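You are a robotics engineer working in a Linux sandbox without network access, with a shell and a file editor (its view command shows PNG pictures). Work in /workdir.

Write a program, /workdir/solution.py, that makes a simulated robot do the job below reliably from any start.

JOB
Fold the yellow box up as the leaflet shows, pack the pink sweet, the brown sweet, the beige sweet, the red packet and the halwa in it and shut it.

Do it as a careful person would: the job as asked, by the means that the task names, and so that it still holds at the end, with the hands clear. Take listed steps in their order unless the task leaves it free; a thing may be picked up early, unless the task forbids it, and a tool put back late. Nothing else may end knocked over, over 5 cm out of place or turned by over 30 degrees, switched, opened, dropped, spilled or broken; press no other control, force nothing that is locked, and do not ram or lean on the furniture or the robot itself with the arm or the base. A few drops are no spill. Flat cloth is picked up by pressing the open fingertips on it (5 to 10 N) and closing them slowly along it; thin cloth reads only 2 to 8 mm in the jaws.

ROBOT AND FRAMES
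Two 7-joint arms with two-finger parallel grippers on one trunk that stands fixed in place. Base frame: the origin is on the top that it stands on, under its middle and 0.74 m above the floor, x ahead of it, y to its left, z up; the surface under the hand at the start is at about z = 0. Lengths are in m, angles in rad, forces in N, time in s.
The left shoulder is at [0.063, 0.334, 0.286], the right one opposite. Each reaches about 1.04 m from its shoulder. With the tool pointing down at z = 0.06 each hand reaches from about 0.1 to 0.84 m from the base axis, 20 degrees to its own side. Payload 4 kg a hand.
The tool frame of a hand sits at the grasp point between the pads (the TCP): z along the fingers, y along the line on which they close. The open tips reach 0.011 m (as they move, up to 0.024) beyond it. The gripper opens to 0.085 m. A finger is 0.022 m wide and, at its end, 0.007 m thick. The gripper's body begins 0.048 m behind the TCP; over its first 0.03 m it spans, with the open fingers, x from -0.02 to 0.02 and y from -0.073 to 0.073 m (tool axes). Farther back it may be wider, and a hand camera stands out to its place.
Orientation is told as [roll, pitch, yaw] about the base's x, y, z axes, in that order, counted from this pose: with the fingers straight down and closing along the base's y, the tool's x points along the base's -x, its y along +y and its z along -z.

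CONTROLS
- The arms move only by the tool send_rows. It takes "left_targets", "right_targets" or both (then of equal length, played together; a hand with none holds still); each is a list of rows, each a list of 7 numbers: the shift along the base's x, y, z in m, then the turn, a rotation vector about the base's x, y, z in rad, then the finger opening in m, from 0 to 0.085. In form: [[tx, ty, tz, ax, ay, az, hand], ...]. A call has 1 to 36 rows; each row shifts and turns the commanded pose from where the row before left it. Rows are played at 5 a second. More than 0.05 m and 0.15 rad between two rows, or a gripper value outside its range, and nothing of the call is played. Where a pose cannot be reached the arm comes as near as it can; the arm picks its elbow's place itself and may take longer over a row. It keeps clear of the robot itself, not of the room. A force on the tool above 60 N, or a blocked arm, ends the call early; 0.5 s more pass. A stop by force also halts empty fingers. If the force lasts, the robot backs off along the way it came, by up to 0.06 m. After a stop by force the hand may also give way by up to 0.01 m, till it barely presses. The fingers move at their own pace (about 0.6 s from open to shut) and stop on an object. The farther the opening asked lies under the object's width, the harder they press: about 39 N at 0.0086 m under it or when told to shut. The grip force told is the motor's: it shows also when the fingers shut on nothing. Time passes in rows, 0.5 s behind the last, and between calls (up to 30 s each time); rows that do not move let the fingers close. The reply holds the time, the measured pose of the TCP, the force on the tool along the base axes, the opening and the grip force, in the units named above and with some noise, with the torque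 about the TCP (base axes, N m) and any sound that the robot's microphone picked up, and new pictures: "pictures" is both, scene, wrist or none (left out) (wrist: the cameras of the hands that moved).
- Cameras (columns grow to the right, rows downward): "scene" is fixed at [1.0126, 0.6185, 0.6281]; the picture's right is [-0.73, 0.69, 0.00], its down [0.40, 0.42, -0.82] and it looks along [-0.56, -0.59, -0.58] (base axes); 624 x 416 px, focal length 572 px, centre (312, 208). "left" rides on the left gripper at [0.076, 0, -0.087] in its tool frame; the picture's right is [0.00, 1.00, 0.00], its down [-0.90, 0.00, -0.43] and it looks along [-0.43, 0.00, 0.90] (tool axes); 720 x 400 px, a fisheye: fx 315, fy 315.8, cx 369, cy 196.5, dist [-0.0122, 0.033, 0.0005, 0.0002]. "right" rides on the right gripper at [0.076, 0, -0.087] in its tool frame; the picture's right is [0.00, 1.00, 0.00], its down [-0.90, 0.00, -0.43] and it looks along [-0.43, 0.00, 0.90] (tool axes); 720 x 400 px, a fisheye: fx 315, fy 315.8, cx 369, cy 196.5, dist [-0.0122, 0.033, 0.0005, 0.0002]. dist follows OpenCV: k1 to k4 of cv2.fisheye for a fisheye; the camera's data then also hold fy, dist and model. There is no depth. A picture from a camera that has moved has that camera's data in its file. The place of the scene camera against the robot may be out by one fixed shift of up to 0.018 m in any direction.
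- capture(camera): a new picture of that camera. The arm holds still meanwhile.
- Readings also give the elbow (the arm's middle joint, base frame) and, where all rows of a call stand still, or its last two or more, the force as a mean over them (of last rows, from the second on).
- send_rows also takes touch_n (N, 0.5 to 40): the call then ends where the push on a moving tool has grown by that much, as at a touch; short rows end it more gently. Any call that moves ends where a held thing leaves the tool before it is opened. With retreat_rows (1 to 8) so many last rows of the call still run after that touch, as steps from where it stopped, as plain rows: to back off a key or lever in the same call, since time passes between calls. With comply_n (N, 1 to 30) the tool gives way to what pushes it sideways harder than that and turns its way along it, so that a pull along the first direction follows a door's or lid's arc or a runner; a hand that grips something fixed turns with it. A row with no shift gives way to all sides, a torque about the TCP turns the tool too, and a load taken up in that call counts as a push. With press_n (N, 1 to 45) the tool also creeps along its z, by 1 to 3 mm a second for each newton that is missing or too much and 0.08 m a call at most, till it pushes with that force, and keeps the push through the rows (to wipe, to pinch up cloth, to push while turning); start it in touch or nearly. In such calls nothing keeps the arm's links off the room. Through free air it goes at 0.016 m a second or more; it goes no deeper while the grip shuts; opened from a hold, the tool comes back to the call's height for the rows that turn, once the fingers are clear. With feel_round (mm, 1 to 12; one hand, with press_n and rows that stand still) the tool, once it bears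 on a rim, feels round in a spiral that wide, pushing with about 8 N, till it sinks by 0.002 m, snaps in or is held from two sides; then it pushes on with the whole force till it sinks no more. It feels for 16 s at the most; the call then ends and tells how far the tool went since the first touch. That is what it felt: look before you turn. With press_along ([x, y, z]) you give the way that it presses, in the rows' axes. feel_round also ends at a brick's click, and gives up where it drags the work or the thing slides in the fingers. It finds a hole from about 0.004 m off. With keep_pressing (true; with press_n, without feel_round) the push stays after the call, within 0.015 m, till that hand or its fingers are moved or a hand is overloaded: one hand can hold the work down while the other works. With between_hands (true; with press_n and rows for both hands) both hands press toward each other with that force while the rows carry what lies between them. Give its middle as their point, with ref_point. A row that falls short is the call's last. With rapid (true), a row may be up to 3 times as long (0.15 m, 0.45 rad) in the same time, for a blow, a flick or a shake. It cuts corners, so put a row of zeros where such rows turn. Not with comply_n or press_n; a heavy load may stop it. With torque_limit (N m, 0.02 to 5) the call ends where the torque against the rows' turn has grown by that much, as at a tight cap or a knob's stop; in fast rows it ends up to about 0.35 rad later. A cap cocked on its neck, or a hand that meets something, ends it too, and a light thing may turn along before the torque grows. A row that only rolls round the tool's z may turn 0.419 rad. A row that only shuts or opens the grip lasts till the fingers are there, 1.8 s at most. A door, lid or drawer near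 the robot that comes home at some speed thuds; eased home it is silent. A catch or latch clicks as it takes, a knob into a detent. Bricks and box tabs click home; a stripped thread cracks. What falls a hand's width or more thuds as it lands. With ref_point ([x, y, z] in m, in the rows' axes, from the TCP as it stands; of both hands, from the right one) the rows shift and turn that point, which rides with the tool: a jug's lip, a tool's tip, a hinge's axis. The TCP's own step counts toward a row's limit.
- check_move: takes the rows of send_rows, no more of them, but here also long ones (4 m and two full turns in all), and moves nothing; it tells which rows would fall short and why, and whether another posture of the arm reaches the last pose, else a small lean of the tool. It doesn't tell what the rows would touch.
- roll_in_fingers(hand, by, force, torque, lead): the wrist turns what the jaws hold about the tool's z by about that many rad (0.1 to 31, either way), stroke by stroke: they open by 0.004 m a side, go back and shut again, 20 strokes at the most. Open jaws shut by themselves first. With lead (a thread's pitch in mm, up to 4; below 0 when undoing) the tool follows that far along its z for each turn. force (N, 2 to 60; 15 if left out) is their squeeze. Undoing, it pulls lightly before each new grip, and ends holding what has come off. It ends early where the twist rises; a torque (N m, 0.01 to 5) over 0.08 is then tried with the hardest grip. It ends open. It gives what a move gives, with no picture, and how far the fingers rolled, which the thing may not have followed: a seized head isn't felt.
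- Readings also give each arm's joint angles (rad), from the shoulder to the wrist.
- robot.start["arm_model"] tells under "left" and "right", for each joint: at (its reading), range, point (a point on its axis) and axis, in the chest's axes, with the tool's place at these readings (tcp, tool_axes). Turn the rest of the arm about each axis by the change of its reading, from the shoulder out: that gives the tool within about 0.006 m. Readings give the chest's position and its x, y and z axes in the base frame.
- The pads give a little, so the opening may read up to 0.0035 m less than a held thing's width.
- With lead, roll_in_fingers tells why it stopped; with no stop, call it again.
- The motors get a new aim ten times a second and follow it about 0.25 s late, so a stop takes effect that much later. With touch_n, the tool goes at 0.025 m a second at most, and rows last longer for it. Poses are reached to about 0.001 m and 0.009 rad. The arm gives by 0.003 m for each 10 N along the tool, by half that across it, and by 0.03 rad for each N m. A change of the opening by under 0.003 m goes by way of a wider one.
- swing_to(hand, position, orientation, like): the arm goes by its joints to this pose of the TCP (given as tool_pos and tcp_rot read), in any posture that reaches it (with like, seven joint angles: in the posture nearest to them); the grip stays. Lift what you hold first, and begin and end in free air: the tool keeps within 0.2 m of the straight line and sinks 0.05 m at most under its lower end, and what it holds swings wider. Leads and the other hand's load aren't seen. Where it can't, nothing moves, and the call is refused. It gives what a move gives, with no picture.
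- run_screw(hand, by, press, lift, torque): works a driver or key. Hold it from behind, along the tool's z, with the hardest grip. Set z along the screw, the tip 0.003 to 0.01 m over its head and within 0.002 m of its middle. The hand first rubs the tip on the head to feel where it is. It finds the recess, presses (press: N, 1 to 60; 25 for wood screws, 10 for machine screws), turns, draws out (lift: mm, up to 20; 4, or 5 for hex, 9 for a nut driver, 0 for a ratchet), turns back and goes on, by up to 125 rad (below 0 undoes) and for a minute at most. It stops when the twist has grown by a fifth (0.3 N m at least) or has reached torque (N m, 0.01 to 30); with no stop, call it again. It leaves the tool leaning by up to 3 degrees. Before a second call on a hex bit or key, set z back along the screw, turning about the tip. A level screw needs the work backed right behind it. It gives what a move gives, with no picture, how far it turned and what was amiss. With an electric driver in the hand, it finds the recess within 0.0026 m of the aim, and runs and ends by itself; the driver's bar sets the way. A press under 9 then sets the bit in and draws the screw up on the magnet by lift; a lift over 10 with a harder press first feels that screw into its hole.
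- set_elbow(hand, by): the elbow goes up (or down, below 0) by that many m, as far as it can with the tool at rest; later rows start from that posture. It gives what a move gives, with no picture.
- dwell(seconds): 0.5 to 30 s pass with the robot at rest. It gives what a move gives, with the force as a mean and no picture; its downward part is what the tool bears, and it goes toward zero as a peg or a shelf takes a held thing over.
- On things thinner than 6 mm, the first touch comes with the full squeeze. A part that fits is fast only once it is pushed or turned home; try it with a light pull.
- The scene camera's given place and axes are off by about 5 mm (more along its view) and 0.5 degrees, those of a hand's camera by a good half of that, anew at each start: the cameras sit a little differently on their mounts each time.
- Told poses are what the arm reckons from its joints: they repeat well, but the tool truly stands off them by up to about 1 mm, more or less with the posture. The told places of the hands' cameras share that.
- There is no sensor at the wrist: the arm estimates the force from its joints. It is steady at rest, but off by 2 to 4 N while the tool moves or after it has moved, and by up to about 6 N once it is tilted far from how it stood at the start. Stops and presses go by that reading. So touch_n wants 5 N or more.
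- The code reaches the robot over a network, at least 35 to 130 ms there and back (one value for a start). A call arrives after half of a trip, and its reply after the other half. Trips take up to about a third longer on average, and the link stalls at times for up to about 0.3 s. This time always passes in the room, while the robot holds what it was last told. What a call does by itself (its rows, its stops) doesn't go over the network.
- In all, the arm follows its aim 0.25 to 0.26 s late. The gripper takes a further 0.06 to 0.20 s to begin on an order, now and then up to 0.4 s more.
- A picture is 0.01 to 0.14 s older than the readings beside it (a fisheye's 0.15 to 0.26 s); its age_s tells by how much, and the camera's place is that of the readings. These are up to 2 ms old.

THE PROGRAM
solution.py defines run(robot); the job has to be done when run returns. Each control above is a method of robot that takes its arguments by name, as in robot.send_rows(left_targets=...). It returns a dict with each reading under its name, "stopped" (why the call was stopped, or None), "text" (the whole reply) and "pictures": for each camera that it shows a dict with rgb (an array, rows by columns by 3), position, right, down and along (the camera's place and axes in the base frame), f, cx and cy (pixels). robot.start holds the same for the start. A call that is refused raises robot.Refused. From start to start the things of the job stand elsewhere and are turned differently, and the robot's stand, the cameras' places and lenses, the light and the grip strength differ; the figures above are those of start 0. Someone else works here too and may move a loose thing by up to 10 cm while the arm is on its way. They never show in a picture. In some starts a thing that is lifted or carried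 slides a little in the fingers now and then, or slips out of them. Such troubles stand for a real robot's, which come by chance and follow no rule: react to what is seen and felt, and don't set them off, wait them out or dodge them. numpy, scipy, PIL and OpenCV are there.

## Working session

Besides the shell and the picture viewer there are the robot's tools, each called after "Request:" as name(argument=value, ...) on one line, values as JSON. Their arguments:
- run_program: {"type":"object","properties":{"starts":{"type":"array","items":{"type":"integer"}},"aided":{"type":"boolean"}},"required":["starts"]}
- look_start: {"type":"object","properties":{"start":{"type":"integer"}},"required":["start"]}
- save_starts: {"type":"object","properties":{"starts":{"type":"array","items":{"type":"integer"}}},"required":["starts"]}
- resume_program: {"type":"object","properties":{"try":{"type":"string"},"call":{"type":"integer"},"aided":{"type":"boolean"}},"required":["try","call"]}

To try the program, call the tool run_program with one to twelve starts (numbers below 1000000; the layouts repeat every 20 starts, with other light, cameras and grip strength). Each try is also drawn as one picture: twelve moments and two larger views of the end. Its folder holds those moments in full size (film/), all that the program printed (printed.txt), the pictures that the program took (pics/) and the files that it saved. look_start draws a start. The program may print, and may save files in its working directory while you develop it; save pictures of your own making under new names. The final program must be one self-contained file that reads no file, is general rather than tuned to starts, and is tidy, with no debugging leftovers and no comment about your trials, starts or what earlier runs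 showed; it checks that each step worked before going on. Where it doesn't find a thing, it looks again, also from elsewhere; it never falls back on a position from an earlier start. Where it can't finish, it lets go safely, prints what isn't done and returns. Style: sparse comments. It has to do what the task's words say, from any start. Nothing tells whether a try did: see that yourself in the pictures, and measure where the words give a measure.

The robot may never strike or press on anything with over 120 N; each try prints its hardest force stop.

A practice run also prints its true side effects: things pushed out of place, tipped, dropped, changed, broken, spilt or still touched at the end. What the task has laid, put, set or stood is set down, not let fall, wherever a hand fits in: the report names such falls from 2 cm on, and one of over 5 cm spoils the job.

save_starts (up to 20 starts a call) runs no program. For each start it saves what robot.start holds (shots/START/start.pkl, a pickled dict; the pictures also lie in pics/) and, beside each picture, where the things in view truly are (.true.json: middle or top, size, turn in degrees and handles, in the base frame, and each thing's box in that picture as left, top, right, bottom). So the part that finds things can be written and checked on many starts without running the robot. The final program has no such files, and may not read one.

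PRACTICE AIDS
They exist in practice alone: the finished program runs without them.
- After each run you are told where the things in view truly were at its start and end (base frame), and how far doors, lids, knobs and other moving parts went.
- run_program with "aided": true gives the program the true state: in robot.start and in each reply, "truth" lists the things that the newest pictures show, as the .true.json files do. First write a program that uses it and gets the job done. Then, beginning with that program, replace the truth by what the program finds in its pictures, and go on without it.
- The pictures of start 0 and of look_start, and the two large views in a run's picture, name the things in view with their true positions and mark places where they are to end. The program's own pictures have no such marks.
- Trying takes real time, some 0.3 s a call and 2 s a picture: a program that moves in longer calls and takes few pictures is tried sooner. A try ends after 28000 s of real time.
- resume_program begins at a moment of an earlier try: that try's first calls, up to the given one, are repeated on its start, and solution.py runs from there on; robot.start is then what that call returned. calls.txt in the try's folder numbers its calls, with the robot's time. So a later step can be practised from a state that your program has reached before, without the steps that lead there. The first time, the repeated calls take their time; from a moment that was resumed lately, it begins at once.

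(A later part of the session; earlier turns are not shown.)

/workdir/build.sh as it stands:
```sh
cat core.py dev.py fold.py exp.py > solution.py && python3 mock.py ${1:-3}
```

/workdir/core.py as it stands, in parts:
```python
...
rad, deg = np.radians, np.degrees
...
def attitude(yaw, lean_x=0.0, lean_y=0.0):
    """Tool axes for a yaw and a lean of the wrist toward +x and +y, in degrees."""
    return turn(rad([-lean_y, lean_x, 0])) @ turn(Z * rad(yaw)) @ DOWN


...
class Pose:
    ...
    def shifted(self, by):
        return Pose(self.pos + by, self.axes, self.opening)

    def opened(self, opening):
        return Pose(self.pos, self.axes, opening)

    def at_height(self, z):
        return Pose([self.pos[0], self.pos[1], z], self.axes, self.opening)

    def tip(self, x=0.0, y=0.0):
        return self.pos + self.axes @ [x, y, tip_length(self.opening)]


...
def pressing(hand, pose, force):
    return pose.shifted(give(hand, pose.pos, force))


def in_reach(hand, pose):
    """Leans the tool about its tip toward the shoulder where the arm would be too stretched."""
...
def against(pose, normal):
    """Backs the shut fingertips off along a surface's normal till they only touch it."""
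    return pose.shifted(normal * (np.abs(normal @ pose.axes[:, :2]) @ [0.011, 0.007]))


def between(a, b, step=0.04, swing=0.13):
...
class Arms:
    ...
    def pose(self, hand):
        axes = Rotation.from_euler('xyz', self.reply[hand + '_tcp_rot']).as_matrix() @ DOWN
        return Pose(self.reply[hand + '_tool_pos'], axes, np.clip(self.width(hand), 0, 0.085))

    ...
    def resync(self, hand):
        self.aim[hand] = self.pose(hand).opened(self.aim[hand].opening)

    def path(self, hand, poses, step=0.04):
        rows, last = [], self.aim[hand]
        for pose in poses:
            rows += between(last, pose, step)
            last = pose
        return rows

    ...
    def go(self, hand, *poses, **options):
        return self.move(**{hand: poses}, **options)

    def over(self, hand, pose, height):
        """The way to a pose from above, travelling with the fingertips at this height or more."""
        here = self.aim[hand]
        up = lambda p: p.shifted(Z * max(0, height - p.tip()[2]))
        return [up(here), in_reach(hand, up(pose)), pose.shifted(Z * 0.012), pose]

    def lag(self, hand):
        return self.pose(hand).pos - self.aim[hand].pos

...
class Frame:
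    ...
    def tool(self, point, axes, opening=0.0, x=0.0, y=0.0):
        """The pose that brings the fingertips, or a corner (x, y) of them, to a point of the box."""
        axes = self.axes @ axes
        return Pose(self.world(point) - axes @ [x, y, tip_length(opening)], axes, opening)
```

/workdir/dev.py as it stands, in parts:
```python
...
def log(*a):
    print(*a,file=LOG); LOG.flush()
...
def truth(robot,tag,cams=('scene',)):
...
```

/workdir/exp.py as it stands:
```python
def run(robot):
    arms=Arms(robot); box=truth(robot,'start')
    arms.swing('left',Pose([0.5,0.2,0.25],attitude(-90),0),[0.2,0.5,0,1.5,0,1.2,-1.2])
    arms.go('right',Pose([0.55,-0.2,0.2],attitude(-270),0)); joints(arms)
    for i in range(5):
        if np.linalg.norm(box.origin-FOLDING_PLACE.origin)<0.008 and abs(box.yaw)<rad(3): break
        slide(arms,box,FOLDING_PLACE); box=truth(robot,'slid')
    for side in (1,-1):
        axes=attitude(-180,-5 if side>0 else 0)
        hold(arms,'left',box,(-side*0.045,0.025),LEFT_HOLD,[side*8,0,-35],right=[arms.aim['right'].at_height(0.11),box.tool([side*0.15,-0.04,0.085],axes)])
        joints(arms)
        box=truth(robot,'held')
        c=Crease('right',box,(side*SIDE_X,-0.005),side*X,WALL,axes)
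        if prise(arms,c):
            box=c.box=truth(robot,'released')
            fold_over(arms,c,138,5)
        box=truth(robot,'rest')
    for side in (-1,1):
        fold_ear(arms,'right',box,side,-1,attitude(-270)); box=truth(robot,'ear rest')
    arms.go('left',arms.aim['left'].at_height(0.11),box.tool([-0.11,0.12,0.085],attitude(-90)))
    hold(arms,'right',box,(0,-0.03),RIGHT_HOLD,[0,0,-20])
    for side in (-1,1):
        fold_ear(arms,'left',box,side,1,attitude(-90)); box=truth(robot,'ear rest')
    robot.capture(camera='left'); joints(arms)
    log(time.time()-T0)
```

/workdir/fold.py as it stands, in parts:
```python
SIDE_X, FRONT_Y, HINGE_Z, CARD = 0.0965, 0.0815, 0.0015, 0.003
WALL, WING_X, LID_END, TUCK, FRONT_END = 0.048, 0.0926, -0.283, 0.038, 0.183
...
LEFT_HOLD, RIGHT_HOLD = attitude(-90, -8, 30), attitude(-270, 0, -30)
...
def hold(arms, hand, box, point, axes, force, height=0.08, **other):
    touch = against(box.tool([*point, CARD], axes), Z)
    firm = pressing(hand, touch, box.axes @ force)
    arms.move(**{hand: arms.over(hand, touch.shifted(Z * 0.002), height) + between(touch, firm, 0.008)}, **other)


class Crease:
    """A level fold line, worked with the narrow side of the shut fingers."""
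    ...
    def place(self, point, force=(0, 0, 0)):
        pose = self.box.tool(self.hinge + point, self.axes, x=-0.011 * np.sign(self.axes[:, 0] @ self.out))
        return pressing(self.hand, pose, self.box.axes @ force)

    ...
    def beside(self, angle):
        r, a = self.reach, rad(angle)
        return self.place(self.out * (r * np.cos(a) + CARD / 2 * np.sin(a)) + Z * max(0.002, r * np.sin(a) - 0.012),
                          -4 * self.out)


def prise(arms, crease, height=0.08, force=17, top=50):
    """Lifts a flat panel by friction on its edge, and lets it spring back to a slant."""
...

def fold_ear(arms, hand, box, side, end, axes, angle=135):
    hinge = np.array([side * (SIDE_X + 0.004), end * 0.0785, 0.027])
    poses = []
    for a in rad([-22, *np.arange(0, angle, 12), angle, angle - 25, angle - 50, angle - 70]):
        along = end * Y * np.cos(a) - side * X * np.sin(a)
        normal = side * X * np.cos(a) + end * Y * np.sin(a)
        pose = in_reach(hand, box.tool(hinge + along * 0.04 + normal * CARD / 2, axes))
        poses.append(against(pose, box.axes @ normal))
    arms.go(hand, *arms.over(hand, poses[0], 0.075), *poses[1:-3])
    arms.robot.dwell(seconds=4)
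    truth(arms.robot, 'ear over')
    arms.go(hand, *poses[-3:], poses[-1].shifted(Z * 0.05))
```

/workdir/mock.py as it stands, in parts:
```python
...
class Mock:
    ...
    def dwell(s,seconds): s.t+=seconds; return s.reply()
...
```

```bash
cd /workdir; python3 - <<'E'
s=open('core.py').read()
a=s.index("    def over(self"); b=s.index("    def lag(self")
s=s[:a]+'''    def rise(self, hand, height):
        """The way up till the fingertips are at this height, first easing off whatever they press on."""
        here, lag = self.aim[hand], self.lag(hand)
        eased = between(here, here.shifted(lag), 0.012) if np.linalg.norm(lag) > 0.004 else [here]
        return eased + [in_reach(hand, eased[-1].above(height))]

    def over(self, hand, pose, height):
        return self.rise(hand, height) + [in_reach(hand, pose.above(height)), pose.shifted(Z * 0.012), pose]

'''+s[b:]
a=s.index("    def at_height"); b=s.index("    def tip(self")
s=s[:a]+'''    def above(self, height):
        return self.shifted(Z * max(0, height - self.tip()[2]))

'''+s[b:]
s=s.replace("""        for pose in poses:
            rows += between(last, pose, step)""","""        for pose in poses:
            rows += between(last, pose, step)""")
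open('core.py','w').write(s)
s=open('exp.py').read()
s=s.replace("right=[arms.aim['right'].at_height(0.11),box.tool([side*0.15,-0.04,0.085],axes)]","right=arms.rise('right',0.085)+[box.tool([side*0.15,-0.04,0.085],axes)]")
s=s.replace("arms.go('left',arms.aim['left'].at_height(0.11),","arms.go('left',*arms.rise('left',0.085),")
open('exp.py','w').write(s)
E
sh build.sh 2
```

```text
ok: t=135 calls=36 pics=21
```

Request:
run_program(starts=[3,2,9,11], aided=true)

```text
start 3: the program ran to its end; ended at 122 s after 57 calls; force stops 0; side effects: sweet box is still touched; picture: runs/010_start3/film.png
truly, at the start (base frame, m): yellow box middle [0.54, -0.046, 0.002], turned 171.0 degrees; sweet middle [0.517, 0.307, 0.014], turned 154.0 degrees; yellow box inside top [0.54, -0.047, 0.003], turned 171.0 degrees; sweet middle [0.432, 0.348, 0.014], turned 154.0 degrees; sweet middle [0.347, 0.39, 0.013], turned 154.0 degrees; red packet middle [0.426, 0.443, 0.014], turned 154.0 degrees; halwa middle [0.516, 0.399, 0.015], turned 64.0 degrees; sweet box leaflet middle [0.196, -0.007, 0.133], turned 89.0 degrees; yellow box right side middle [0.421, -0.026, 0.002], turned to 0.0 degrees (shut 90.0, open 0.0); yellow box right front ear middle [0.439, 0.08, 0.002], turned to -0.0 degrees (shut 90.0, open 0.0); yellow box right back ear middle [0.404, -0.13, 0.002], turned to 0.0 degrees (shut 90.0, open 0.0); yellow box front wall middle [0.558, 0.059, 0.002], turned to -0.0 degrees (shut 90.0, open 0.0); yellow box back wall middle [0.523, -0.15, 0.002], turned to -0.0 degrees (shut 90.0, open 0.0); yellow box wall top middle [0.562, 0.086, 0.002], turned to -0.0 degrees (shut 90.0, open 0.0); yellow box right lid wing middle [0.397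, -0.234, 0.002], turned to 0.0 degrees (shut 90.0, open 0.0); sweet tray middle [0.453, 0.385, 0.005], turned 64.0 degrees
truly, at the end (base frame, m): yellow box middle [0.579, -0.143, 0.001], turned 180.0 degrees; yellow box inside top [0.579, -0.145, 0.003], turned 180.0 degrees; sweet middle [0.432, 0.348, 0.014], turned 154.0 degrees; sweet middle [0.347, 0.39, 0.013], turned 154.0 degrees; yellow box back wall middle [0.578, -0.249, 0.002], turned to 0.1 degrees (shut 90.0, open 0.0); yellow box left front ear middle [0.653, -0.058, 0.031], turned to 75.6 degrees (shut 90.0, open 0.0); yellow box right back ear middle [0.503, -0.227, 0.03], turned to 77.5 degrees (shut 90.0, open 0.0); yellow box left back ear middle [0.654, -0.229, 0.03], turned to 75.3 degrees (shut 90.0, open 0.0); yellow box right side middle [0.477, -0.143, 0.025], turned to 78.0 degrees (shut 90.0, open 0.0); yellow box left side middle [0.68, -0.144, 0.025], turned to 78.4 degrees (shut 90.0, open 0.0); yellow box front wall middle [0.579, -0.038, 0.002], turned to 0.2 degrees (shut 90.0, open 0.0); yellow box wall top middle [0.58, -0.01, 0.002], turned to 0.5 degrees (shut 90.0, open 0.0); yellow box inner wall middle [0.58, 0.017, 0.002], turned to -0.0 degrees (shut 90.0, open 0.0); yellow box right front ear middle [0.506, -0.059, 0.031], turned to 77.8 degrees (shut 90.0, open 0.0); yellow box lid middle [0.577, -0.35, 0.002], turned to -0.1 degrees (shut 90.0, open 0.0); yellow box right lid wing middle [0.467, -0.352, 0.002], turned to 0.2 degrees (shut 90.0, open 0.0)
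truly, parts that move: yellow box right side turns from 90 (shut) to 0 (open) degrees: 0 at the start, 0 to 139.5 on the way, 78 at the end; yellow box right front ear turns from 90 (shut) to 0 (open) degrees: -0 at the start, -10.4 to 136 on the way, 77.8 at the end; yellow box right back ear turns from 90 (shut) to 0 (open) degrees: 0 at the start, -10.4 to 134.9 on the way, 77.5 at the end; yellow box front wall turns from 90 (shut) to 0 (open) degrees: -0 at the start, -0 to 0.7 on the way, 0.2 at the end; yellow box back wall turns from 90 (shut) to 0 (open) degrees: -0 at the start, -0.1 to 0.1 on the way, 0.1 at the end; yellow box wall top turns from 90 (shut) to 0 (open) degrees: -0 at the start, -0 to 0.5 on the way, 0.5 at the end; yellow box right lid wing turns from 90 (shut) to 0 (open) degrees: 0 at the start, 0 to 0.2 on the way, 0.2 at the end; yellow box inner wall turns from 90 (shut) to 0 (open) degrees: -0 at the start, -0 to -0 on the way, -0 at the end

start 2: the program ran to its end; ended at 148 s after 66 calls; force stops 0; side effects: sweet box is still touched; picture: runs/010_start2/film.png
truly, at the start (base frame, m): yellow box middle [0.575, 0.099, 0.002], turned -36.0 degrees; sweet middle [0.558, 0.49, 0.014], turned 180.0 degrees; yellow box inside top [0.576, 0.101, 0.003], turned -36.0 degrees; sweet middle [0.463, 0.49, 0.014], turned 180.0 degrees; sweet middle [0.368, 0.49, 0.013], turned 180.0 degrees; red packet middle [0.416, 0.572, 0.014], turned 180.0 degrees; halwa middle [0.516, 0.572, 0.015], turned 90.0 degrees; sweet box leaflet middle [0.268, 0.014, 0.133], turned 75.0 degrees; sweet tray middle [0.466, 0.532, 0.005], turned 90.0 degrees; yellow box left front ear middle [0.414, 0.084, 0.002], turned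 to -0.0 degrees (shut 90.0, open 0.0); yellow box left side middle [0.477, 0.171, 0.002], turned to 0.0 degrees (shut 90.0, open 0.0); yellow box wall top middle [0.496, -0.008, 0.002], turned to -0.0 degrees (shut 90.0, open 0.0); yellow box inner wall middle [0.48, -0.03, 0.002], turned to -0.0 degrees (shut 90.0, open 0.0); yellow box front wall middle [0.512, 0.014, 0.002], turned to -0.0 degrees (shut 90.0, open 0.0); yellow box left lid wing middle [0.609, 0.334, 0.002], turned to 0.0 degrees (shut 90.0, open 0.0); yellow box left back ear middle [0.54, 0.256, 0.002], turned to 0.0 degrees (shut 90.0, open 0.0)
truly, at the end (base frame, m): yellow box middle [0.553, -0.144, 0.001], turned -156.0 degrees; sweet middle [0.558, 0.49, 0.014], turned 180.0 degrees; yellow box inside top [0.554, -0.146, 0.003], turned -156.0 degrees; sweet middle [0.463, 0.49, 0.014], turned 180.0 degrees; sweet middle [0.368, 0.49, 0.013], turned 180.0 degrees; red packet middle [0.416, 0.572, 0.014], turned 180.0 degrees; halwa middle [0.516, 0.572, 0.015], turned 90.0 degrees; yellow box back wall middle [0.595, -0.241, 0.001], turned to 0.1 degrees (shut 90.0, open 0.0); yellow box left back ear middle [0.656, -0.191, 0.031], turned to 76.9 degrees (shut 90.0, open 0.0); yellow box right back ear middle [0.518, -0.252, 0.03], turned to 76.0 degrees (shut 90.0, open 0.0); yellow box left front ear middle [0.603, -0.005, 0.025], turned to -0.4 degrees (shut 90.0, open 0.0); yellow box left side middle [0.646, -0.103, 0.025], turned to 77.3 degrees (shut 90.0, open 0.0); yellow box right side middle [0.46, -0.185, 0.025], turned to 79.5 degrees (shut 90.0, open 0.0); yellow box front wall middle [0.51, -0.047, 0.002], turned to 0.0 degrees (shut 90.0, open 0.0); yellow box lid middle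 [0.636, -0.333, 0.002], turned to -0.1 degrees (shut 90.0, open 0.0); yellow box wall top middle [0.499, -0.022, 0.002], turned to 0.2 degrees (shut 90.0, open 0.0)
truly, parts that move: yellow box left front ear turns from 90 (shut) to 0 (open) degrees: -0 at the start, -10 to 0.4 on the way, -0.4 at the end; yellow box left side turns from 90 (shut) to 0 (open) degrees: 0 at the start, 0 to 139.3 on the way, 77.3 at the end; yellow box wall top turns from 90 (shut) to 0 (open) degrees: -0 at the start, -0 to 0.2 on the way, 0.2 at the end; yellow box inner wall turns from 90 (shut) to 0 (open) degrees: -0 at the start, -0 to -0 on the way, -0 at the end; yellow box front wall turns from 90 (shut) to 0 (open) degrees: -0 at the start, -0 to 0.1 on the way, 0 at the end; yellow box left lid wing turns from 90 (shut) to 0 (open) degrees: 0 at the start, 0 to 0.1 on the way, 0.1 at the end; yellow box left back ear turns from 90 (shut) to 0 (open) degrees: 0 at the start, -10 to 134 on the way, 76.9 at the end; yellow box back wall turns from 90 (shut) to 0 (open) degrees: -0 at the start, -0 to 0.1 on the way, 0.1 at the end

start 9: the program ran to its end; ended at 132 s after 63 calls; force stops 0; side effects: sweet box is still touched; picture: runs/010_start9/film.png
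truly, at the start (base frame, m): yellow box middle [0.543, -0.017, 0.002], turned -147.0 degrees; sweet middle [0.426, 0.342, 0.014], turned 73.0 degrees; yellow box inside top [0.544, -0.018, 0.003], turned -147.0 degrees; sweet middle [0.453, 0.432, 0.014], turned 73.0 degrees; sweet middle [0.481, 0.523, 0.013], turned 73.0 degrees; red packet middle [0.546, 0.453, 0.014], turned 73.0 degrees; halwa middle [0.516, 0.358, 0.015], turned -17.0 degrees; sweet box leaflet middle [0.221, 0.001, 0.133], turned 84.0 degrees; yellow box right front ear middle [0.383, 0.006, 0.002], turned to -0.0 degrees (shut 90.0, open 0.0); yellow box wall top middle [0.47, 0.094, 0.002], turned to -0.0 degrees (shut 90.0, open 0.0); yellow box inner wall middle [0.455, 0.117, 0.002], turned to -0.0 degrees (shut 90.0, open 0.0); sweet tray middle [0.493, 0.417, 0.005], turned -17.0 degrees; yellow box front wall middle [0.485, 0.071, 0.002], turned to -0.0 degrees (shut 90.0, open 0.0); yellow box right side middle [0.442, -0.083, 0.002], turned to -0.0 degrees (shut 90.0, open 0.0); yellow box left front ear middle [0.584, 0.139, 0.002], turned to -0.0 degrees (shut 90.0, open 0.0); yellow box right back ear middle [0.5, -0.171, 0.002], turned to 0.0 degrees (shut 90.0, open 0.0)
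truly, at the end (base frame, m): yellow box middle [0.581, -0.147, 0.001], turned -174.0 degrees; sweet middle [0.426, 0.342, 0.014], turned 73.0 degrees; yellow box inside top [0.581, -0.149, 0.003], turned -174.0 degrees; sweet middle [0.453, 0.432, 0.014], turned 73.0 degrees; red packet middle [0.546, 0.453, 0.014], turned 73.0 degrees; halwa middle [0.516, 0.358, 0.015], turned -17.0 degrees; yellow box back wall middle [0.592, -0.252, 0.002], turned to 0.1 degrees (shut 90.0, open 0.0); yellow box left front ear middle [0.646, -0.055, 0.031], turned to 76.7 degrees (shut 90.0, open 0.0); yellow box right back ear middle [0.515, -0.238, 0.03], turned to 77.6 degrees (shut 90.0, open 0.0); yellow box left back ear middle [0.666, -0.223, 0.031], turned to 76.7 degrees (shut 90.0, open 0.0); yellow box left side middle [0.682, -0.136, 0.025], turned to 77.0 degrees (shut 90.0, open 0.0); yellow box right side middle [0.48, -0.158, 0.025], turned to 78.0 degrees (shut 90.0, open 0.0); yellow box front wall middle [0.57, -0.042, 0.002], turned to 0.4 degrees (shut 90.0, open 0.0); yellow box wall top middle [0.567, -0.014, 0.002], turned to 0.5 degrees (shut 90.0, open 0.0); yellow box inner wall middle [0.564, 0.012, 0.002], turned to -0.0 degrees (shut 90.0, open 0.0); yellow box right front ear middle [0.499, -0.07, 0.031], turned to 76.3 degrees (shut 90.0, open 0.0)
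truly, parts that move: yellow box right front ear turns from 90 (shut) to 0 (open) degrees: -0 at the start, -10.5 to 133.8 on the way, 76.3 at the end; yellow box wall top turns from 90 (shut) to 0 (open) degrees: -0 at the start, -0 to 0.6 on the way, 0.5 at the end; yellow box inner wall turns from 90 (shut) to 0 (open) degrees: -0 at the start, -0 to -0 on the way, -0 at the end; yellow box front wall turns from 90 (shut) to 0 (open) degrees: -0 at the start, -0 to 1 on the way, 0.4 at the end; yellow box right side turns from 90 (shut) to 0 (open) degrees: -0 at the start, -0 to 139.6 on the way, 78 at the end; yellow box left front ear turns from 90 (shut) to 0 (open) degrees: -0 at the start, -6 to 134.3 on the way, 76.7 at the end; yellow box right back ear turns from 90 (shut) to 0 (open) degrees: 0 at the start, -10.5 to 135.8 on the way, 77.6 at the end; yellow box left side turns from 90 (shut) to 0 (open) degrees: 0 at the start, 0 to 137.4 on the way, 77 at the end

start 11: the program ran to its end; ended at 134 s after 63 calls; force stops 0; side effects: sweet box is still touched; picture: runs/010_start11/film.png
truly, at the start (base frame, m): yellow box middle [0.6, 0.009, 0.002], turned 149.0 degrees; sweet middle [0.296, 0.451, 0.014], turned -13.0 degrees; yellow box inside top [0.599, 0.007, 0.003], turned 149.0 degrees; sweet middle [0.389, 0.429, 0.014], turned -13.0 degrees; sweet middle [0.481, 0.408, 0.013], turned -13.0 degrees; red packet middle [0.416, 0.339, 0.014], turned -13.0 degrees; halwa middle [0.318, 0.361, 0.015], turned -103.0 degrees; sweet box leaflet middle [0.263, -0.007, 0.133], turned 78.0 degrees; sweet tray middle [0.376, 0.389, 0.005], turned -103.0 degrees; yellow box right back ear middle [0.442, -0.018,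 0.002], turned to 0.0 degrees (shut 90.0, open 0.0); yellow box right side middle [0.497, 0.072, 0.002], turned to 0.0 degrees (shut 90.0, open 0.0); yellow box right lid wing middle [0.396, -0.112, 0.002], turned to 0.0 degrees (shut 90.0, open 0.0); yellow box right front ear middle [0.553, 0.163, 0.002], turned to -0.0 degrees (shut 90.0, open 0.0); yellow box back wall middle [0.545, -0.082, 0.002], turned to -0.0 degrees (shut 90.0, open 0.0); yellow box lid middle [0.492, -0.167, 0.002], turned to 0.0 degrees (shut 90.0, open 0.0); yellow box front wall middle [0.655, 0.099, 0.002], turned to -0.0 degrees (shut 90.0, open 0.0)
truly, at the end (base frame, m): yellow box middle [0.598, -0.148, 0.002], turned 178.0 degrees; sweet middle [0.296, 0.451, 0.014], turned -13.0 degrees; yellow box inside top [0.598, -0.15, 0.003], turned 178.0 degrees; sweet middle [0.389, 0.429, 0.014], turned -13.0 degrees; red packet middle [0.416, 0.339, 0.014], turned -13.0 degrees; halwa middle [0.318, 0.361, 0.015], turned -103.0 degrees; yellow box back wall middle [0.595, -0.254, 0.002], turned to 0.2 degrees (shut 90.0, open 0.0); yellow box left front ear middle [0.674, -0.066, 0.031], turned to 76.7 degrees (shut 90.0, open 0.0); yellow box left back ear middle [0.671, -0.232, 0.031], turned to 82.9 degrees (shut 90.0, open 0.0); yellow box right side middle [0.494, -0.145, 0.024], turned to 72.0 degrees (shut 90.0, open 0.0); yellow box left side middle [0.699, -0.151, 0.025], turned to 77.7 degrees (shut 90.0, open 0.0); yellow box right back ear middle [0.494, -0.25, 0.025], turned to 8.2 degrees (shut 90.0, open 0.0); yellow box front wall middle [0.601, -0.043, 0.002], turned to -0.0 degrees (shut 90.0, open 0.0); yellow box wall top middle [0.601, -0.015, 0.002], turned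 to 1.1 degrees (shut 90.0, open 0.0); yellow box inner wall middle [0.602, 0.012, 0.002], turned to 0.4 degrees (shut 90.0, open 0.0); yellow box right front ear middle [0.524, -0.064, 0.033], turned to 81.4 degrees (shut 90.0, open 0.0)
truly, parts that move: yellow box right back ear turns from 90 (shut) to 0 (open) degrees: 0 at the start, -9.1 to 22.3 on the way, 8.2 at the end; yellow box right side turns from 90 (shut) to 0 (open) degrees: 0 at the start, 0 to 138.9 on the way, 72 at the end; yellow box right lid wing turns from 90 (shut) to 0 (open) degrees: 0 at the start, 0 to 0.6 on the way, 0.6 at the end; yellow box right front ear turns from 90 (shut) to 0 (open) degrees: -0 at the start, -9.1 to 143 on the way, 81.4 at the end; yellow box back wall turns from 90 (shut) to 0 (open) degrees: -0 at the start, -12.2 to 0.2 on the way, 0.2 at the end; yellow box lid turns from 90 (shut) to 0 (open) degrees: 0 at the start, 0 to 0 on the way, 0 at the end; yellow box front wall turns from 90 (shut) to 0 (open) degrees: -0 at the start, -0 to 2.5 on the way, -0 at the end; yellow box wall top turns from 90 (shut) to 0 (open) degrees: -0 at the start, -0 to 1.4 on the way, 1.1 at the end
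```

```bash
cd /workdir; for s in 3 2 9 11; do echo == $s; grep -E '^#|^[0-9]' runs/010_start$s/log.txt | cut -c1-48 | grep -E 'start|slid|held|prised|^[0-9]' | tr '\n' ';'; echo; done; cut -c1-170 runs/010_start3/log.txt | sed -n 1,32p; grep -v '^#' runs/010_start11/log.txt | cut -c1-200 | sed -n 1,14p
```

```text
== 3
# start [0.54, -0.046, 0.002] 171.0 0 bw=-0 fw=-;# slid [0.569, -0.123, 0.002] 175.0 0 bw=-0 fw=0;# slid [0.577, -0.144, 0.002] 178.0 0 bw=-0 fw=-;# held [0.577, -0.144, 0.002] 178.0 0 bw=0 fw=0 ;# prised True [0.576, -0.144, 0.002] 178.0 0 bw=;# held [0.576, -0.144, 0.002] 178.0 0 bw=0 fw=0 ;# prised True [0.579, -0.144, 0.002] 179.0 0 bw=;340.1570448875427;
== 2
# start [0.575, 0.099, 0.002] -36.0 0 fw=-0 iw=-;# slid [0.594, -0.099, 0.002] -66.0 0 bw=0 fw=0 ;# slid [0.581, -0.138, 0.002] -93.0 0 bw=0 fw=0 ;# slid [0.567, -0.145, 0.002] -116.0 0 bw=0 fw=0;# slid [0.556, -0.143, 0.002] -141.0 0 bw=0 fw=0;# slid [0.555, -0.145, 0.002] -156.0 0 bw=0 fw=0;# held [0.555, -0.145, 0.002] -156.0 0 bw=0 fw=0;# prised True [0.553, -0.146, 0.002] -157.0 0 bw;# held [0.553, -0.145, 0.002] -157.0 0 bw=0 fw=0;# prised True [0.554, -0.145, 0.002] -156.0 0 bw;427.5956335067749;
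== 9
# start [0.543, -0.017, 0.002] -147.0 0 fw=-0 iw;# slid [0.569, -0.122, 0.002] -163.0 0 bw=-0 fw=;# slid [0.573, -0.143, 0.002] -172.0 0 bw=-0 fw=;# slid [0.576, -0.149, 0.002] -175.0 0 bw=-0 fw=;# slid [0.576, -0.15, 0.002] -177.0 0 bw=-0 fw=-;# held [0.576, -0.15, 0.002] -177.0 0 bw=0 fw=0 ;# prised True [0.576, -0.151, 0.002] -177.0 0 bw;# held [0.576, -0.15, 0.002] -177.0 0 bw=0 fw=0 ;# prised True [0.579, -0.15, 0.002] -176.0 0 bw=;367.88149762153625;
== 11
# start [0.6, 0.009, 0.002] 149.0 0 bw=-0 fw=-0 ;# slid [0.581, -0.117, 0.002] 164.0 0 bw=-0 fw=0;# slid [0.58, -0.142, 0.002] 173.0 0 bw=-0 fw=-0;# slid [0.579, -0.149, 0.002] 177.0 0 bw=0 fw=-0;# slid [0.579, -0.15, 0.002] 178.0 0 bw=-0 fw=-0;# held [0.579, -0.15, 0.002] 178.0 0 bw=0 fw=0 i;# prised True [0.578, -0.15, 0.002] 177.0 0 bw=0;# held [0.578, -0.15, 0.002] 177.0 0 bw=0 fw=0 i;# prised True [0.581, -0.151, 0.002] 178.0 0 bw=;388.4945321083069;
# start [0.54, -0.046, 0.002] 171.0 0 bw=-0 fw=-0 rbe=0 rfe=-0 rlw=0 rs=0 wt=-0
  11.4 r tip[  28 -148  179] e2/0 F[ 1  0 -1] w2.2 
  12.7 r tip[  34 -152  177] e2/0 F[ 1  0 -1] w0.0 
   q [0.576, 0.419, 0.433, 1.545, -0.185, 1.22, -1.681] [0.827, 0.719, 1.031, 1.484, -0.632, 1.295, -1.306]
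  15.4 l tip[ -8 110   7] e1/0 F[1 0 2] w0.0 r tip[   9 -111    9] e1/0 F[ 1 -1  0] w0.0 
  19.4 l tip[31 11 37] e1/0 F[-1  0  1] w0.0 r tip[  82 -205   37] e2/0 F[ 1 -2 -1] w0.0 
# slid [0.569, -0.123, 0.002] 175.0 0 bw=-0 fw=0 iw=-0 lbe=0 lfe=0 llw=0 lid=0 rfe=0 wt=0
  21.4 l tip[ -5 110   8] e1/0 F[1 1 1] w0.0 r tip[   5 -111    9] e1/0 F[ 1 -1  0] w0.0 
  23.9 l tip[ 0 83 36] e1/0 F[-1  0  1] w0.0 r tip[  28 -137   37] e2/0 F[ 1 -2  0] w0.0 
# slid [0.577, -0.144, 0.002] 178.0 0 bw=-0 fw=-0 iw=-0 lbe=0 lfe=0 llw=0 lid=0 rfe=0 wt=0
  27.8 l tip[-45  26   8] e21/1 F[-8  0 32] w0.0 r tip[150 -41  86] e2/0 F[ 0 -1  1] w0.0 
   q [0.468, 0.913, -0.159, 1.623, -0.93, 0.332, -1.222] [0.45, 1.044, 0.653, 0.906, -0.574, 1.251, 0.028]
# held [0.577, -0.144, 0.002] 178.0 0 bw=0 fw=0 iw=-0 lbe=0 ls=0 rbe=0 rfe=0 rs=0 wt=0
  31.0 r tip[154  -9   2] e14/2 F[19 -2  0] w0.0 
  34.4 r tip[137  -9  38] e14/1 F[12 -2  6] w0.0 
# prised True [0.576, -0.144, 0.002] 178.0 0 bw=0 fw=0 iw=-0 lbe=0 lfe=0 ls=52 rfe=0 rs=0 wt=0
  35.6 r tip[165  -6   6] e2/0 F[ 1 -1  0] w0.0 
# released [0.576, -0.144, 0.002] 178.0 0 bw=0 fw=0 iw=-0 lbe=0 lfe=0 ls=22 rfe=0 rs=0 wt=0
  39.8 r tip[82 -6 29] e8/1 F[8 0 5] w0.0 
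# over [0.576, -0.144, 0.002] 178.0 0 bw=0 fw=0 iw=-0 lbe=-7 lfe=-7 ls=138 rfe=0 rs=0 wt=0
  47.4 r tip[119  -7  78] e2/0 F[0 0 0] w0.0 
# rest [0.576, -0.144, 0.002] 178.0 0 bw=0 fw=0 iw=-0 lbe=-1 lfe=-1 ls=80 rfe=0 rs=0 wt=0
  50.9 l tip[44 25  8] e26/2 F[ 2  1 28] w0.0 r tip[-150  -42   86] e2/0 F[ 1 -1  0] w0.0 
   q [0.492, 1.014, -0.007, 1.332, -0.841, 0.536, -1.347] [0.901, 0.55, 0.726, 1.988, -0.506, 0.789, 0.084]
# held [0.576, -0.144, 0.002] 178.0 0 bw=0 fw=0 iw=-0 lbe=-1 lfe=-1 ls=80 rbe=0 rs=0 wt=0
  54.1 r tip[-153  -10    1] e10/1 F[-12   0   1] w0.0 
  57.4 r tip[-140  -10   34] e8/1 F[-13  -2   6] w0.0 
# prised True [0.579, -0.144, 0.002] 179.0 0 bw=0 fw=0 iw=-0 lfe=-1 ls=80 rbe=0 rfe=0 rs=44 wt=0
  58.7 r tip[-166   -4    4] e2/0 F[0 0 0] w0.0 
# released [0.579, -0.144, 0.002] 179.0 0 bw=0 fw=0 iw=-0 lfe=-1 ls=80 rbe=0 rfe=0 rs=17 wt=0
  62.9 r tip[-81  -7  28] e4/0 F[-5  0  8] w0.0 
# over [0.579, -0.144, 0.002] 179.0 0 bw=0 fw=0 iw=-0 lfe=-1 ls=80 rbe=-10 rfe=-10 rs=140 wt=0
  10.9 r tip[  56 -200  181] e2/0 F[ 0  0 -2] w8.0 
  12.2 r tip[  63 -203  178] e3/0 F[ 1  0 -2] w0.0 
   q [0.581, 0.419, 0.433, 1.546, -0.178, 1.216, -1.691] [0.864, 0.757, 1.117, 1.475, -0.689, 1.34, -1.267]
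  15.0 l tip[-29 107   8] e1/1 F[ 0 -2 -1] w0.0 r tip[  28 -104   10] e3/0 F[ 0 -1 -2] w0.0 
  19.6 l tip[-15 -70  37] e1/0 F[ 1 -1 -1] w0.0 r tip[ 144 -221   38] e2/0 F[-1  1 -1] w0.0 
  21.9 l tip[-15 110   9] e1/0 F[0 0 0] w0.0 r tip[  15 -108   10] e2/0 F[ 0 -1 -2] w0.0 
  24.6 l tip[-37  69  36] e1/0 F[-1 -2  0] w0.0 r tip[  52 -131   38] e3/0 F[-1  1 -1] w0.0 
  26.8 l tip[ -7 110   8] e1/0 F[-1  0  0] w0.0 r tip[   7 -108    9] e2/0 F[-1  1 -2] w0.0 
  29.0 l tip[-19 101  35] e1/0 F[-2 -1 -1] w0.0 r tip[  21 -114   38] e3/0 F[ 0  0 -1] w0.0 
  31.1 l tip[ -3 110   8] e1/0 F[ 1 -1 -1] w0.0 r tip[   2 -109   10] e2/0 F[-1  1 -2] w0.0 
  33.2 l tip[ -7 110  37] e1/0 F[ 0 -2 -1] w0.0 r tip[  10 -109   38] e2/0 F[ 0  1 -2] w0.0 
  37.4 l tip[-44  26   8] e21/2 F[-8 -1 29] w0.0 r tip[150 -37  87] e3/0 F[-1  0 -1] w0.0 
   q [0.473, 0.922, -0.152, 1.602, -0.929, 0.349, -1.229] [0.475, 1.065, 0.744, 0.901, -0.656, 1.278, 0.063]
  40.7 r tip[154  -5   2] e13/2 F[19  0  0] w0.0 
```

```bash
cd /workdir; cut -c1-330 runs/010_start11/log.txt | tail -n 26; cut -c1-200 runs/010_start9/log.txt | tail -n 22
```

```text
  68.9 r tip[-167    1    6] e3/0 F[0 1 0] w0.0 
# released [0.581, -0.151, 0.002] 178.0 0 bw=0 fw=0 iw=-0 lfe=-0 ls=80 rbe=0 rfe=0 rs=18 wt=1
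  73.2 r tip[-80  -2  29] e6/0 F[-5  0  7] w0.0 
# over [0.581, -0.15, 0.002] 178.0 0 bw=0 fw=0 iw=-0 lfe=-0 ls=80 rbe=-9 rfe=-9 rs=139 wt=1
  80.8 r tip[-118   -3   77] e3/0 F[0 0 0] w0.0 
# rest [0.581, -0.15, 0.002] 178.0 0 bw=0 fw=0 iw=-0 lfe=-0 ls=80 rbe=-0 rfe=-0 rs=81 wt=1
  87.5 r tip[-65 -79  33] e19/2 F[-13 -27  13] w0.0 
# ear over [0.598, -0.131, 0.005] -179.0 2 bw=-11 fw=2 iw=-0 lfe=-0 ls=80 rbe=19 rlw=1 rs=124 wt=1
  93.8 r tip[ -92 -122   78] e2/0 F[0 0 0] w0.0 
# ear rest [0.597, -0.141, 0.002] -175.0 0 bw=0 fw=1 iw=-0 lfe=-0 ls=80 rbe=8 rlw=1 rs=81 wt=1
  99.2 r tip[ 63 -58  28] e3/0 F[-1  0  0] w0.0 
# ear over [0.59, -0.141, 0.002] -177.0 0 bw=0 fw=1 iw=-0 lbe=144 lfe=-0 ls=73 rfe=-1 rs=80 wt=1
  105.5 r tip[  82 -104   78] e2/0 F[ 2  1 -2] w0.0 
# ear rest [0.59, -0.141, 0.002] -177.0 0 bw=0 fw=1 iw=-0 lbe=83 lfe=-0 llw=0 ls=72 rs=80 wt=1
  108.4 l tip[-110  121   85] e1/1 F[ 1 -1 -2] w0.0 
  111.4 r tip[  1 -28   8] e14/1 F[-1  1 18] w0.0 
  115.6 l tip[-62  61  26] e1/0 F[1 0 0] w0.0 
# ear over [0.598, -0.149, 0.002] 178.0 0 bw=0 fw=-0 iw=0 lbe=83 ls=72 rbe=8 rfe=141 rs=74 wt=1
  121.9 l tip[-88 111  77] e1/0 F[ 0 -1 -2] w0.0 
# ear rest [0.598, -0.149, 0.002] 178.0 0 bw=0 fw=-0 iw=0 lbe=83 ls=72 rbe=8 rfe=81 rs=72 wt=1
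  127.3 l tip[62 60 27] e0/1 F[-2  0  0] w0.0 
# ear over [0.598, -0.149, 0.002] 178.0 0 bw=0 fw=-0 iw=0 lbe=83 lfe=134 ls=79 rbe=8 rs=72 wt=1
  133.8 l tip[ 70 110  76] e2/0 F[-1 -1 -1] w0.0 
# ear rest [0.598, -0.148, 0.002] 178.0 0 bw=0 fw=-0 iw=0 lbe=83 lfe=77 ls=78 rbe=8 rs=72 wt=1
   q [0.654, 1.121, 0.401, 0.675, -0.387, 1.299, -1.937] [0.403, 1.047, 0.766, 1.548, -1.283, 1.283, -0.66]
388.4945321083069
  78.0 r tip[-117   -6   76] e2/0 F[1 1 0] w0.0 
# rest [0.579, -0.15, 0.002] -176.0 0 bw=0 fw=0 iw=-0 lfe=-1 ls=80 rbe=-0 rfe=-0 rs=81 wt=1
  84.6 r tip[-61 -62  28] e2/0 F[ 2 -1  0] w0.0 
# ear over [0.582, -0.146, 0.002] -174.0 0 bw=1 fw=1 iw=-0 lbe=-1 lfe=-1 ls=80 rbe=135 rs=78 wt=0
  90.9 r tip[ -76 -111   78] e2/0 F[ 1  0 -1] w0.0 
# ear rest [0.582, -0.146, 0.002] -174.0 0 bw=1 fw=1 iw=-0 lfe=-1 ls=80 rbe=78 rlw=0 rs=77 wt=0
  96.1 r tip[ 64 -61  28] e2/0 F[ 1 -2  1] w0.0 
# ear over [0.581, -0.147, 0.002] -174.0 0 bw=0 fw=1 iw=-0 lbe=134 lfe=-1 ls=78 rbe=78 rs=77 wt=0
  102.3 r tip[  73 -109   78] e2/0 F[0 0 0] w0.0 
# ear rest [0.581, -0.147, 0.002] -174.0 0 bw=0 fw=1 iw=-0 lbe=77 lfe=-1 llw=0 ls=77 rs=77 wt=0
  107.4 l tip[-109  120   86] e1/0 F[ 0  0 -1] w0.0 
  110.4 r tip[  0 -32   8] e14/1 F[ 3 -1 22] w0.0 
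  114.5 l tip[-62  60  27] e1/0 F[-1  1  0] w0.0 
# ear over [0.581, -0.147, 0.001] -174.0 0 bw=0 fw=1 iw=-0 lbe=77 ls=77 rbe=78 rfe=133 rs=80 wt=0
  120.8 l tip[-69 108  78] e1/0 F[-1  1 -1] w0.0 
# ear rest [0.581, -0.147, 0.001] -174.0 0 bw=0 fw=1 iw=-0 lbe=77 ls=77 rbe=78 rfe=76 rs=78 wt=0
  125.8 l tip[63 60 27] e1/0 F[-1  1 -1] w0.0 
# ear over [0.581, -0.147, 0.001] -174.0 0 bw=0 fw=0 iw=-0 lbe=77 lfe=134 ls=78 rbe=78 rs=78 wt=0
  132.0 l tip[ 71 108  77] e1/0 F[ 0  0 -2] w0.0 
# ear rest [0.581, -0.147, 0.001] -174.0 0 bw=0 fw=0 iw=-0 lbe=77 lfe=77 ls=77 rbe=78 rs=78 wt=0
   q [0.497, 1.115, -0.211, 0.67, 0.195, 1.367, -2.313] [0.401, 1.061, 0.791, 1.536, -1.267, 1.337, -0.611]
367.88149762153625
```

View /workdir/runs/010_start11/film.png

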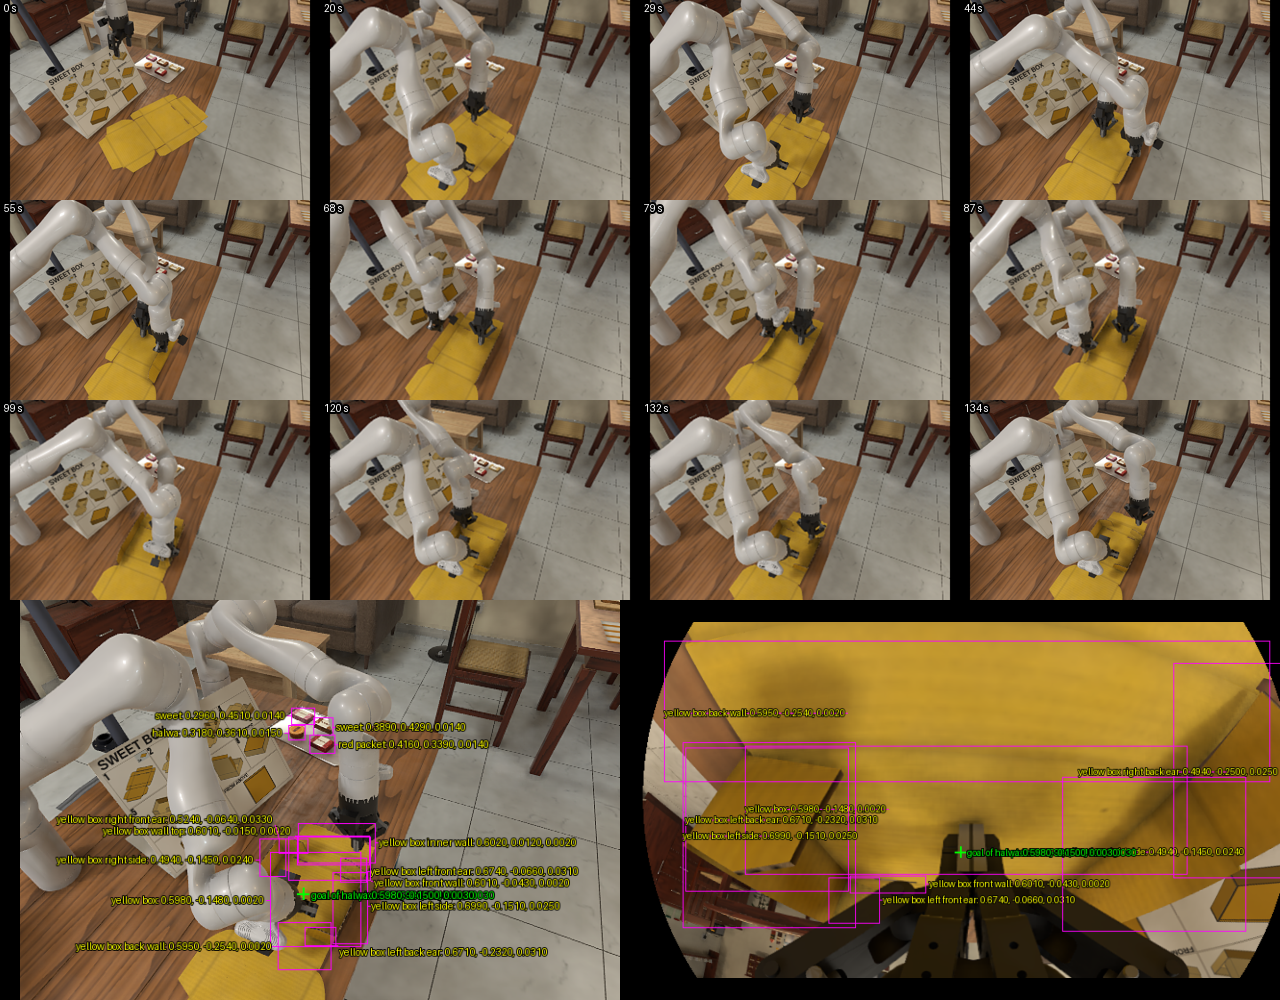

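```bash
cd /workdir
python3 - <<'E'
s=open('fold.py').read()
a=s.index("def fold_ear")
s=s[:a]+'''def fold_ear(arms, hand, box, side, end, angle=138):
    axes = attitude(-180, side * 4, end * 24)
    poses = []
    for a in rad([-24, *np.arange(0, angle, 9), angle, angle - 25, angle - 50, angle - 70]):
        along = end * Y * np.cos(a) - side * X * np.sin(a)
        normal = side * X * np.cos(a) + end * Y * np.sin(a)
        height = np.interp(deg(a), [25, 80], [0.012, 0.026])
        point = np.array([side * (SIDE_X + 0.002), end * 0.0785, height]) + along * 0.04 + normal * CARD / 2
        poses.append(against(box.tool(point, axes), box.axes @ normal))
    arms.go(hand, *arms.over(hand, poses[0], 0.075), *poses[1:-3])
    arms.robot.dwell(seconds=4)
    truth(arms.robot, 'ear over')
    arms.go(hand, *poses[-3:], poses[-1].shifted(Z * 0.05))


def raise_front(arms, box):
    axes = attitude(-90)
    inner = Crease('left', box, (0, FRONT_END - 0.05), Y, 0.05, axes)
    wall = Crease('left', box, (0, FRONT_Y), Y, 0.052, axes)
    arms.go('left', *[inner.beside(a) for a in range(10, 61, 7)])
    truth(arms.robot, 'inner 60')
    arms.go('left', *between(arms.aim['left'], wall.beside(25), 0.007))
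    truth(arms.robot, 'front 25')
    arms.go('left', *[wall.beside(a) for a in range(30, 71, 8)], wall.place([0, 0.008, 0.033], -4 * Y),
            wall.place([0, CARD / 2, 0.033], -8 * Y))
    arms.robot.dwell(seconds=3)
    truth(arms.robot, 'front 90')
    arms.go('left', wall.place([0, 0.03, 0.033]), wall.place([0, 0.065, 0.04]), wall.place([0, 0.075, 0.07]))


def roll_inner_wall(arms, box):
    def straddle(y, z, lean, opening, force=0.0):
        pose = box.tool([0, FRONT_Y + CARD / 2 + y, z], attitude(-180, 0, lean), opening, y=-opening / 2)
        return pressing('left', pose, -force * box.axes @ Y)
    arms.go('left', straddle(0.1, 0.06, 35, 0.04), straddle(0.09, 0.045, 35, 0.04))
    arms.go('left', straddle(0.02, 0.038, 35, 0.04), straddle(0, 0.036, 35, 0.04, 4), step=0.01)
    truth(arms.robot, 'rolled 160')
    arms.go('left', straddle(0, 0.032, 18, 0.038, 4), straddle(0, 0.026, 0, 0.034, 3), step=0.006)
    truth(arms.robot, 'rolled 215')
    arms.go('left', *[straddle(0, z, 0, w) for z, w in ((0.023, 0.03), (0.02, 0.026), (0.018, 0.022), (0.016, 0.018), (0.016, 0.014), (0.016, 0.01), (0.016, 0.006), (0.016, 0.002))])
    truth(arms.robot, 'squeezed')
'''
open('fold.py','w').write(s)
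E
cat > exp.py <<'E'
def run(robot):
    arms=Arms(robot); box=truth(robot,'start')
    log(robot.start['text'])
    a=arms.aim['right']; arms.go('right',a.shifted(Z*0.05)); arms.go('right',arms.aim['right']); arms.resync('right'); arms.aim['right'].opening=0; arms.aim['left'].opening=0
    box=truth(robot,'free')
    axes=attitude(-90)
    arms.go('left',box.tool([0,0.2,0.08],axes))
    hold(arms,'right',box,(0,0.108),RIGHT_HOLD,[0,8,-35])
    c=Crease('left',box,(0,FRONT_END-0.05),Y,0.05,axes)
    prise(arms,c,top=56); box=truth(robot,'released')
    hold(arms,'right',box,(0,-0.02),RIGHT_HOLD,[0,4,-30]); box=truth(robot,'held')
    raise_front(arms,box); box=truth(robot,'front rest')
    roll_inner_wall(arms,box)
    arms.go('left',arms.aim['left'].opened(0.03)); truth(robot,'opened',('scene','left'))
    log(time.time()-T0)
E
python3 -c "
exec(open('core.py').read()); print(attitude(-180).round(2))"; sh build.sh 3; tail -3 runs/010_start3/calls.txt
```

```text
[[ 1.  0.  0.]
 [ 0. -1.  0.]
 [ 0.  0. -1.]]
ok: t=48 calls=19 pics=14
55 121.8 s send_rows
56 121.8 s capture
57 121.9 s capture
```

Request:
resume_program(try="010_start3", call=57, aided=true)

```text
start 3: the program ran to its end; ended at 163 s after 32 calls; force stops 0; side effects: sweet box is still touched; picture: runs/011_start3/film.png
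truly, at the start (base frame, m): yellow box middle [0.54, -0.046, 0.002], turned 171.0 degrees; sweet middle [0.517, 0.307, 0.014], turned 154.0 degrees; yellow box inside top [0.54, -0.047, 0.003], turned 171.0 degrees; sweet middle [0.432, 0.348, 0.014], turned 154.0 degrees; sweet middle [0.347, 0.39, 0.013], turned 154.0 degrees; red packet middle [0.426, 0.443, 0.014], turned 154.0 degrees; halwa middle [0.516, 0.399, 0.015], turned 64.0 degrees; sweet box leaflet middle [0.196, -0.007, 0.133], turned 89.0 degrees; yellow box right side middle [0.421, -0.026, 0.002], turned to 0.0 degrees (shut 90.0, open 0.0); yellow box right front ear middle [0.439, 0.08, 0.002], turned to -0.0 degrees (shut 90.0, open 0.0); yellow box right back ear middle [0.404, -0.13, 0.002], turned to 0.0 degrees (shut 90.0, open 0.0); yellow box front wall middle [0.558, 0.059, 0.002], turned to -0.0 degrees (shut 90.0, open 0.0); yellow box back wall middle [0.523, -0.15, 0.002], turned to -0.0 degrees (shut 90.0, open 0.0); yellow box wall top middle [0.562, 0.086, 0.002], turned to -0.0 degrees (shut 90.0, open 0.0); yellow box right lid wing middle [0.397, -0.234, 0.002], turned to 0.0 degrees (shut 90.0, open 0.0); sweet tray middle [0.453, 0.385, 0.005], turned 64.0 degrees
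truly, at the end (base frame, m): yellow box middle [0.577, -0.145, 0.001], turned 179.0 degrees; sweet middle [0.517, 0.307, 0.014], turned 154.0 degrees; yellow box inside top [0.577, -0.147, 0.003], turned 179.0 degrees; sweet middle [0.432, 0.348, 0.014], turned 154.0 degrees; sweet middle [0.347, 0.39, 0.013], turned 154.0 degrees; red packet middle [0.426, 0.443, 0.014], turned 154.0 degrees; halwa middle [0.516, 0.399, 0.015], turned 64.0 degrees; yellow box front wall middle [0.578, -0.039, 0.004], turned to 6.9 degrees (shut 90.0, open 0.0); yellow box inner wall middle [0.579, -0.007, 0.032], turned to 72.9 degrees (shut 90.0, open 0.0); yellow box wall top middle [0.579, -0.012, 0.008], turned to 4.7 degrees (shut 90.0, open 0.0); yellow box right front ear middle [0.505, -0.06, 0.031], turned to 77.8 degrees (shut 90.0, open 0.0); yellow box left front ear middle [0.652, -0.06, 0.031], turned to 75.6 degrees (shut 90.0, open 0.0); yellow box back wall middle [0.576, -0.251, 0.002], turned to 0.2 degrees (shut 90.0, open 0.0); yellow box right back ear middle [0.501, -0.228, 0.03], turned to 77.4 degrees (shut 90.0, open 0.0); yellow box left back ear middle [0.652, -0.231, 0.03], turned to 75.3 degrees (shut 90.0, open 0.0); yellow box left side middle [0.679, -0.146, 0.025], turned to 78.6 degrees (shut 90.0, open 0.0)
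truly, parts that move: yellow box right side turns from 90 (shut) to 0 (open) degrees: 0 at the start, 0 to 139.5 on the way, 78.1 at the end; yellow box right front ear turns from 90 (shut) to 0 (open) degrees: -0 at the start, -10.4 to 136 on the way, 77.8 at the end; yellow box right back ear turns from 90 (shut) to 0 (open) degrees: 0 at the start, -10.4 to 134.9 on the way, 77.4 at the end; yellow box front wall turns from 90 (shut) to 0 (open) degrees: -0 at the start, -0 to 7.1 on the way, 6.9 at the end; yellow box back wall turns from 90 (shut) to 0 (open) degrees: -0 at the start, -0.1 to 0.2 on the way, 0.2 at the end; yellow box wall top turns from 90 (shut) to 0 (open) degrees: -0 at the start, -0 to 16.4 on the way, 4.7 at the end; yellow box right lid wing turns from 90 (shut) to 0 (open) degrees: 0 at the start, 0 to 0.2 on the way, 0.2 at the end; yellow box inner wall turns from 90 (shut) to 0 (open) degrees: -0 at the start, -0.1 to 127.2 on the way, 72.9 at the end
```

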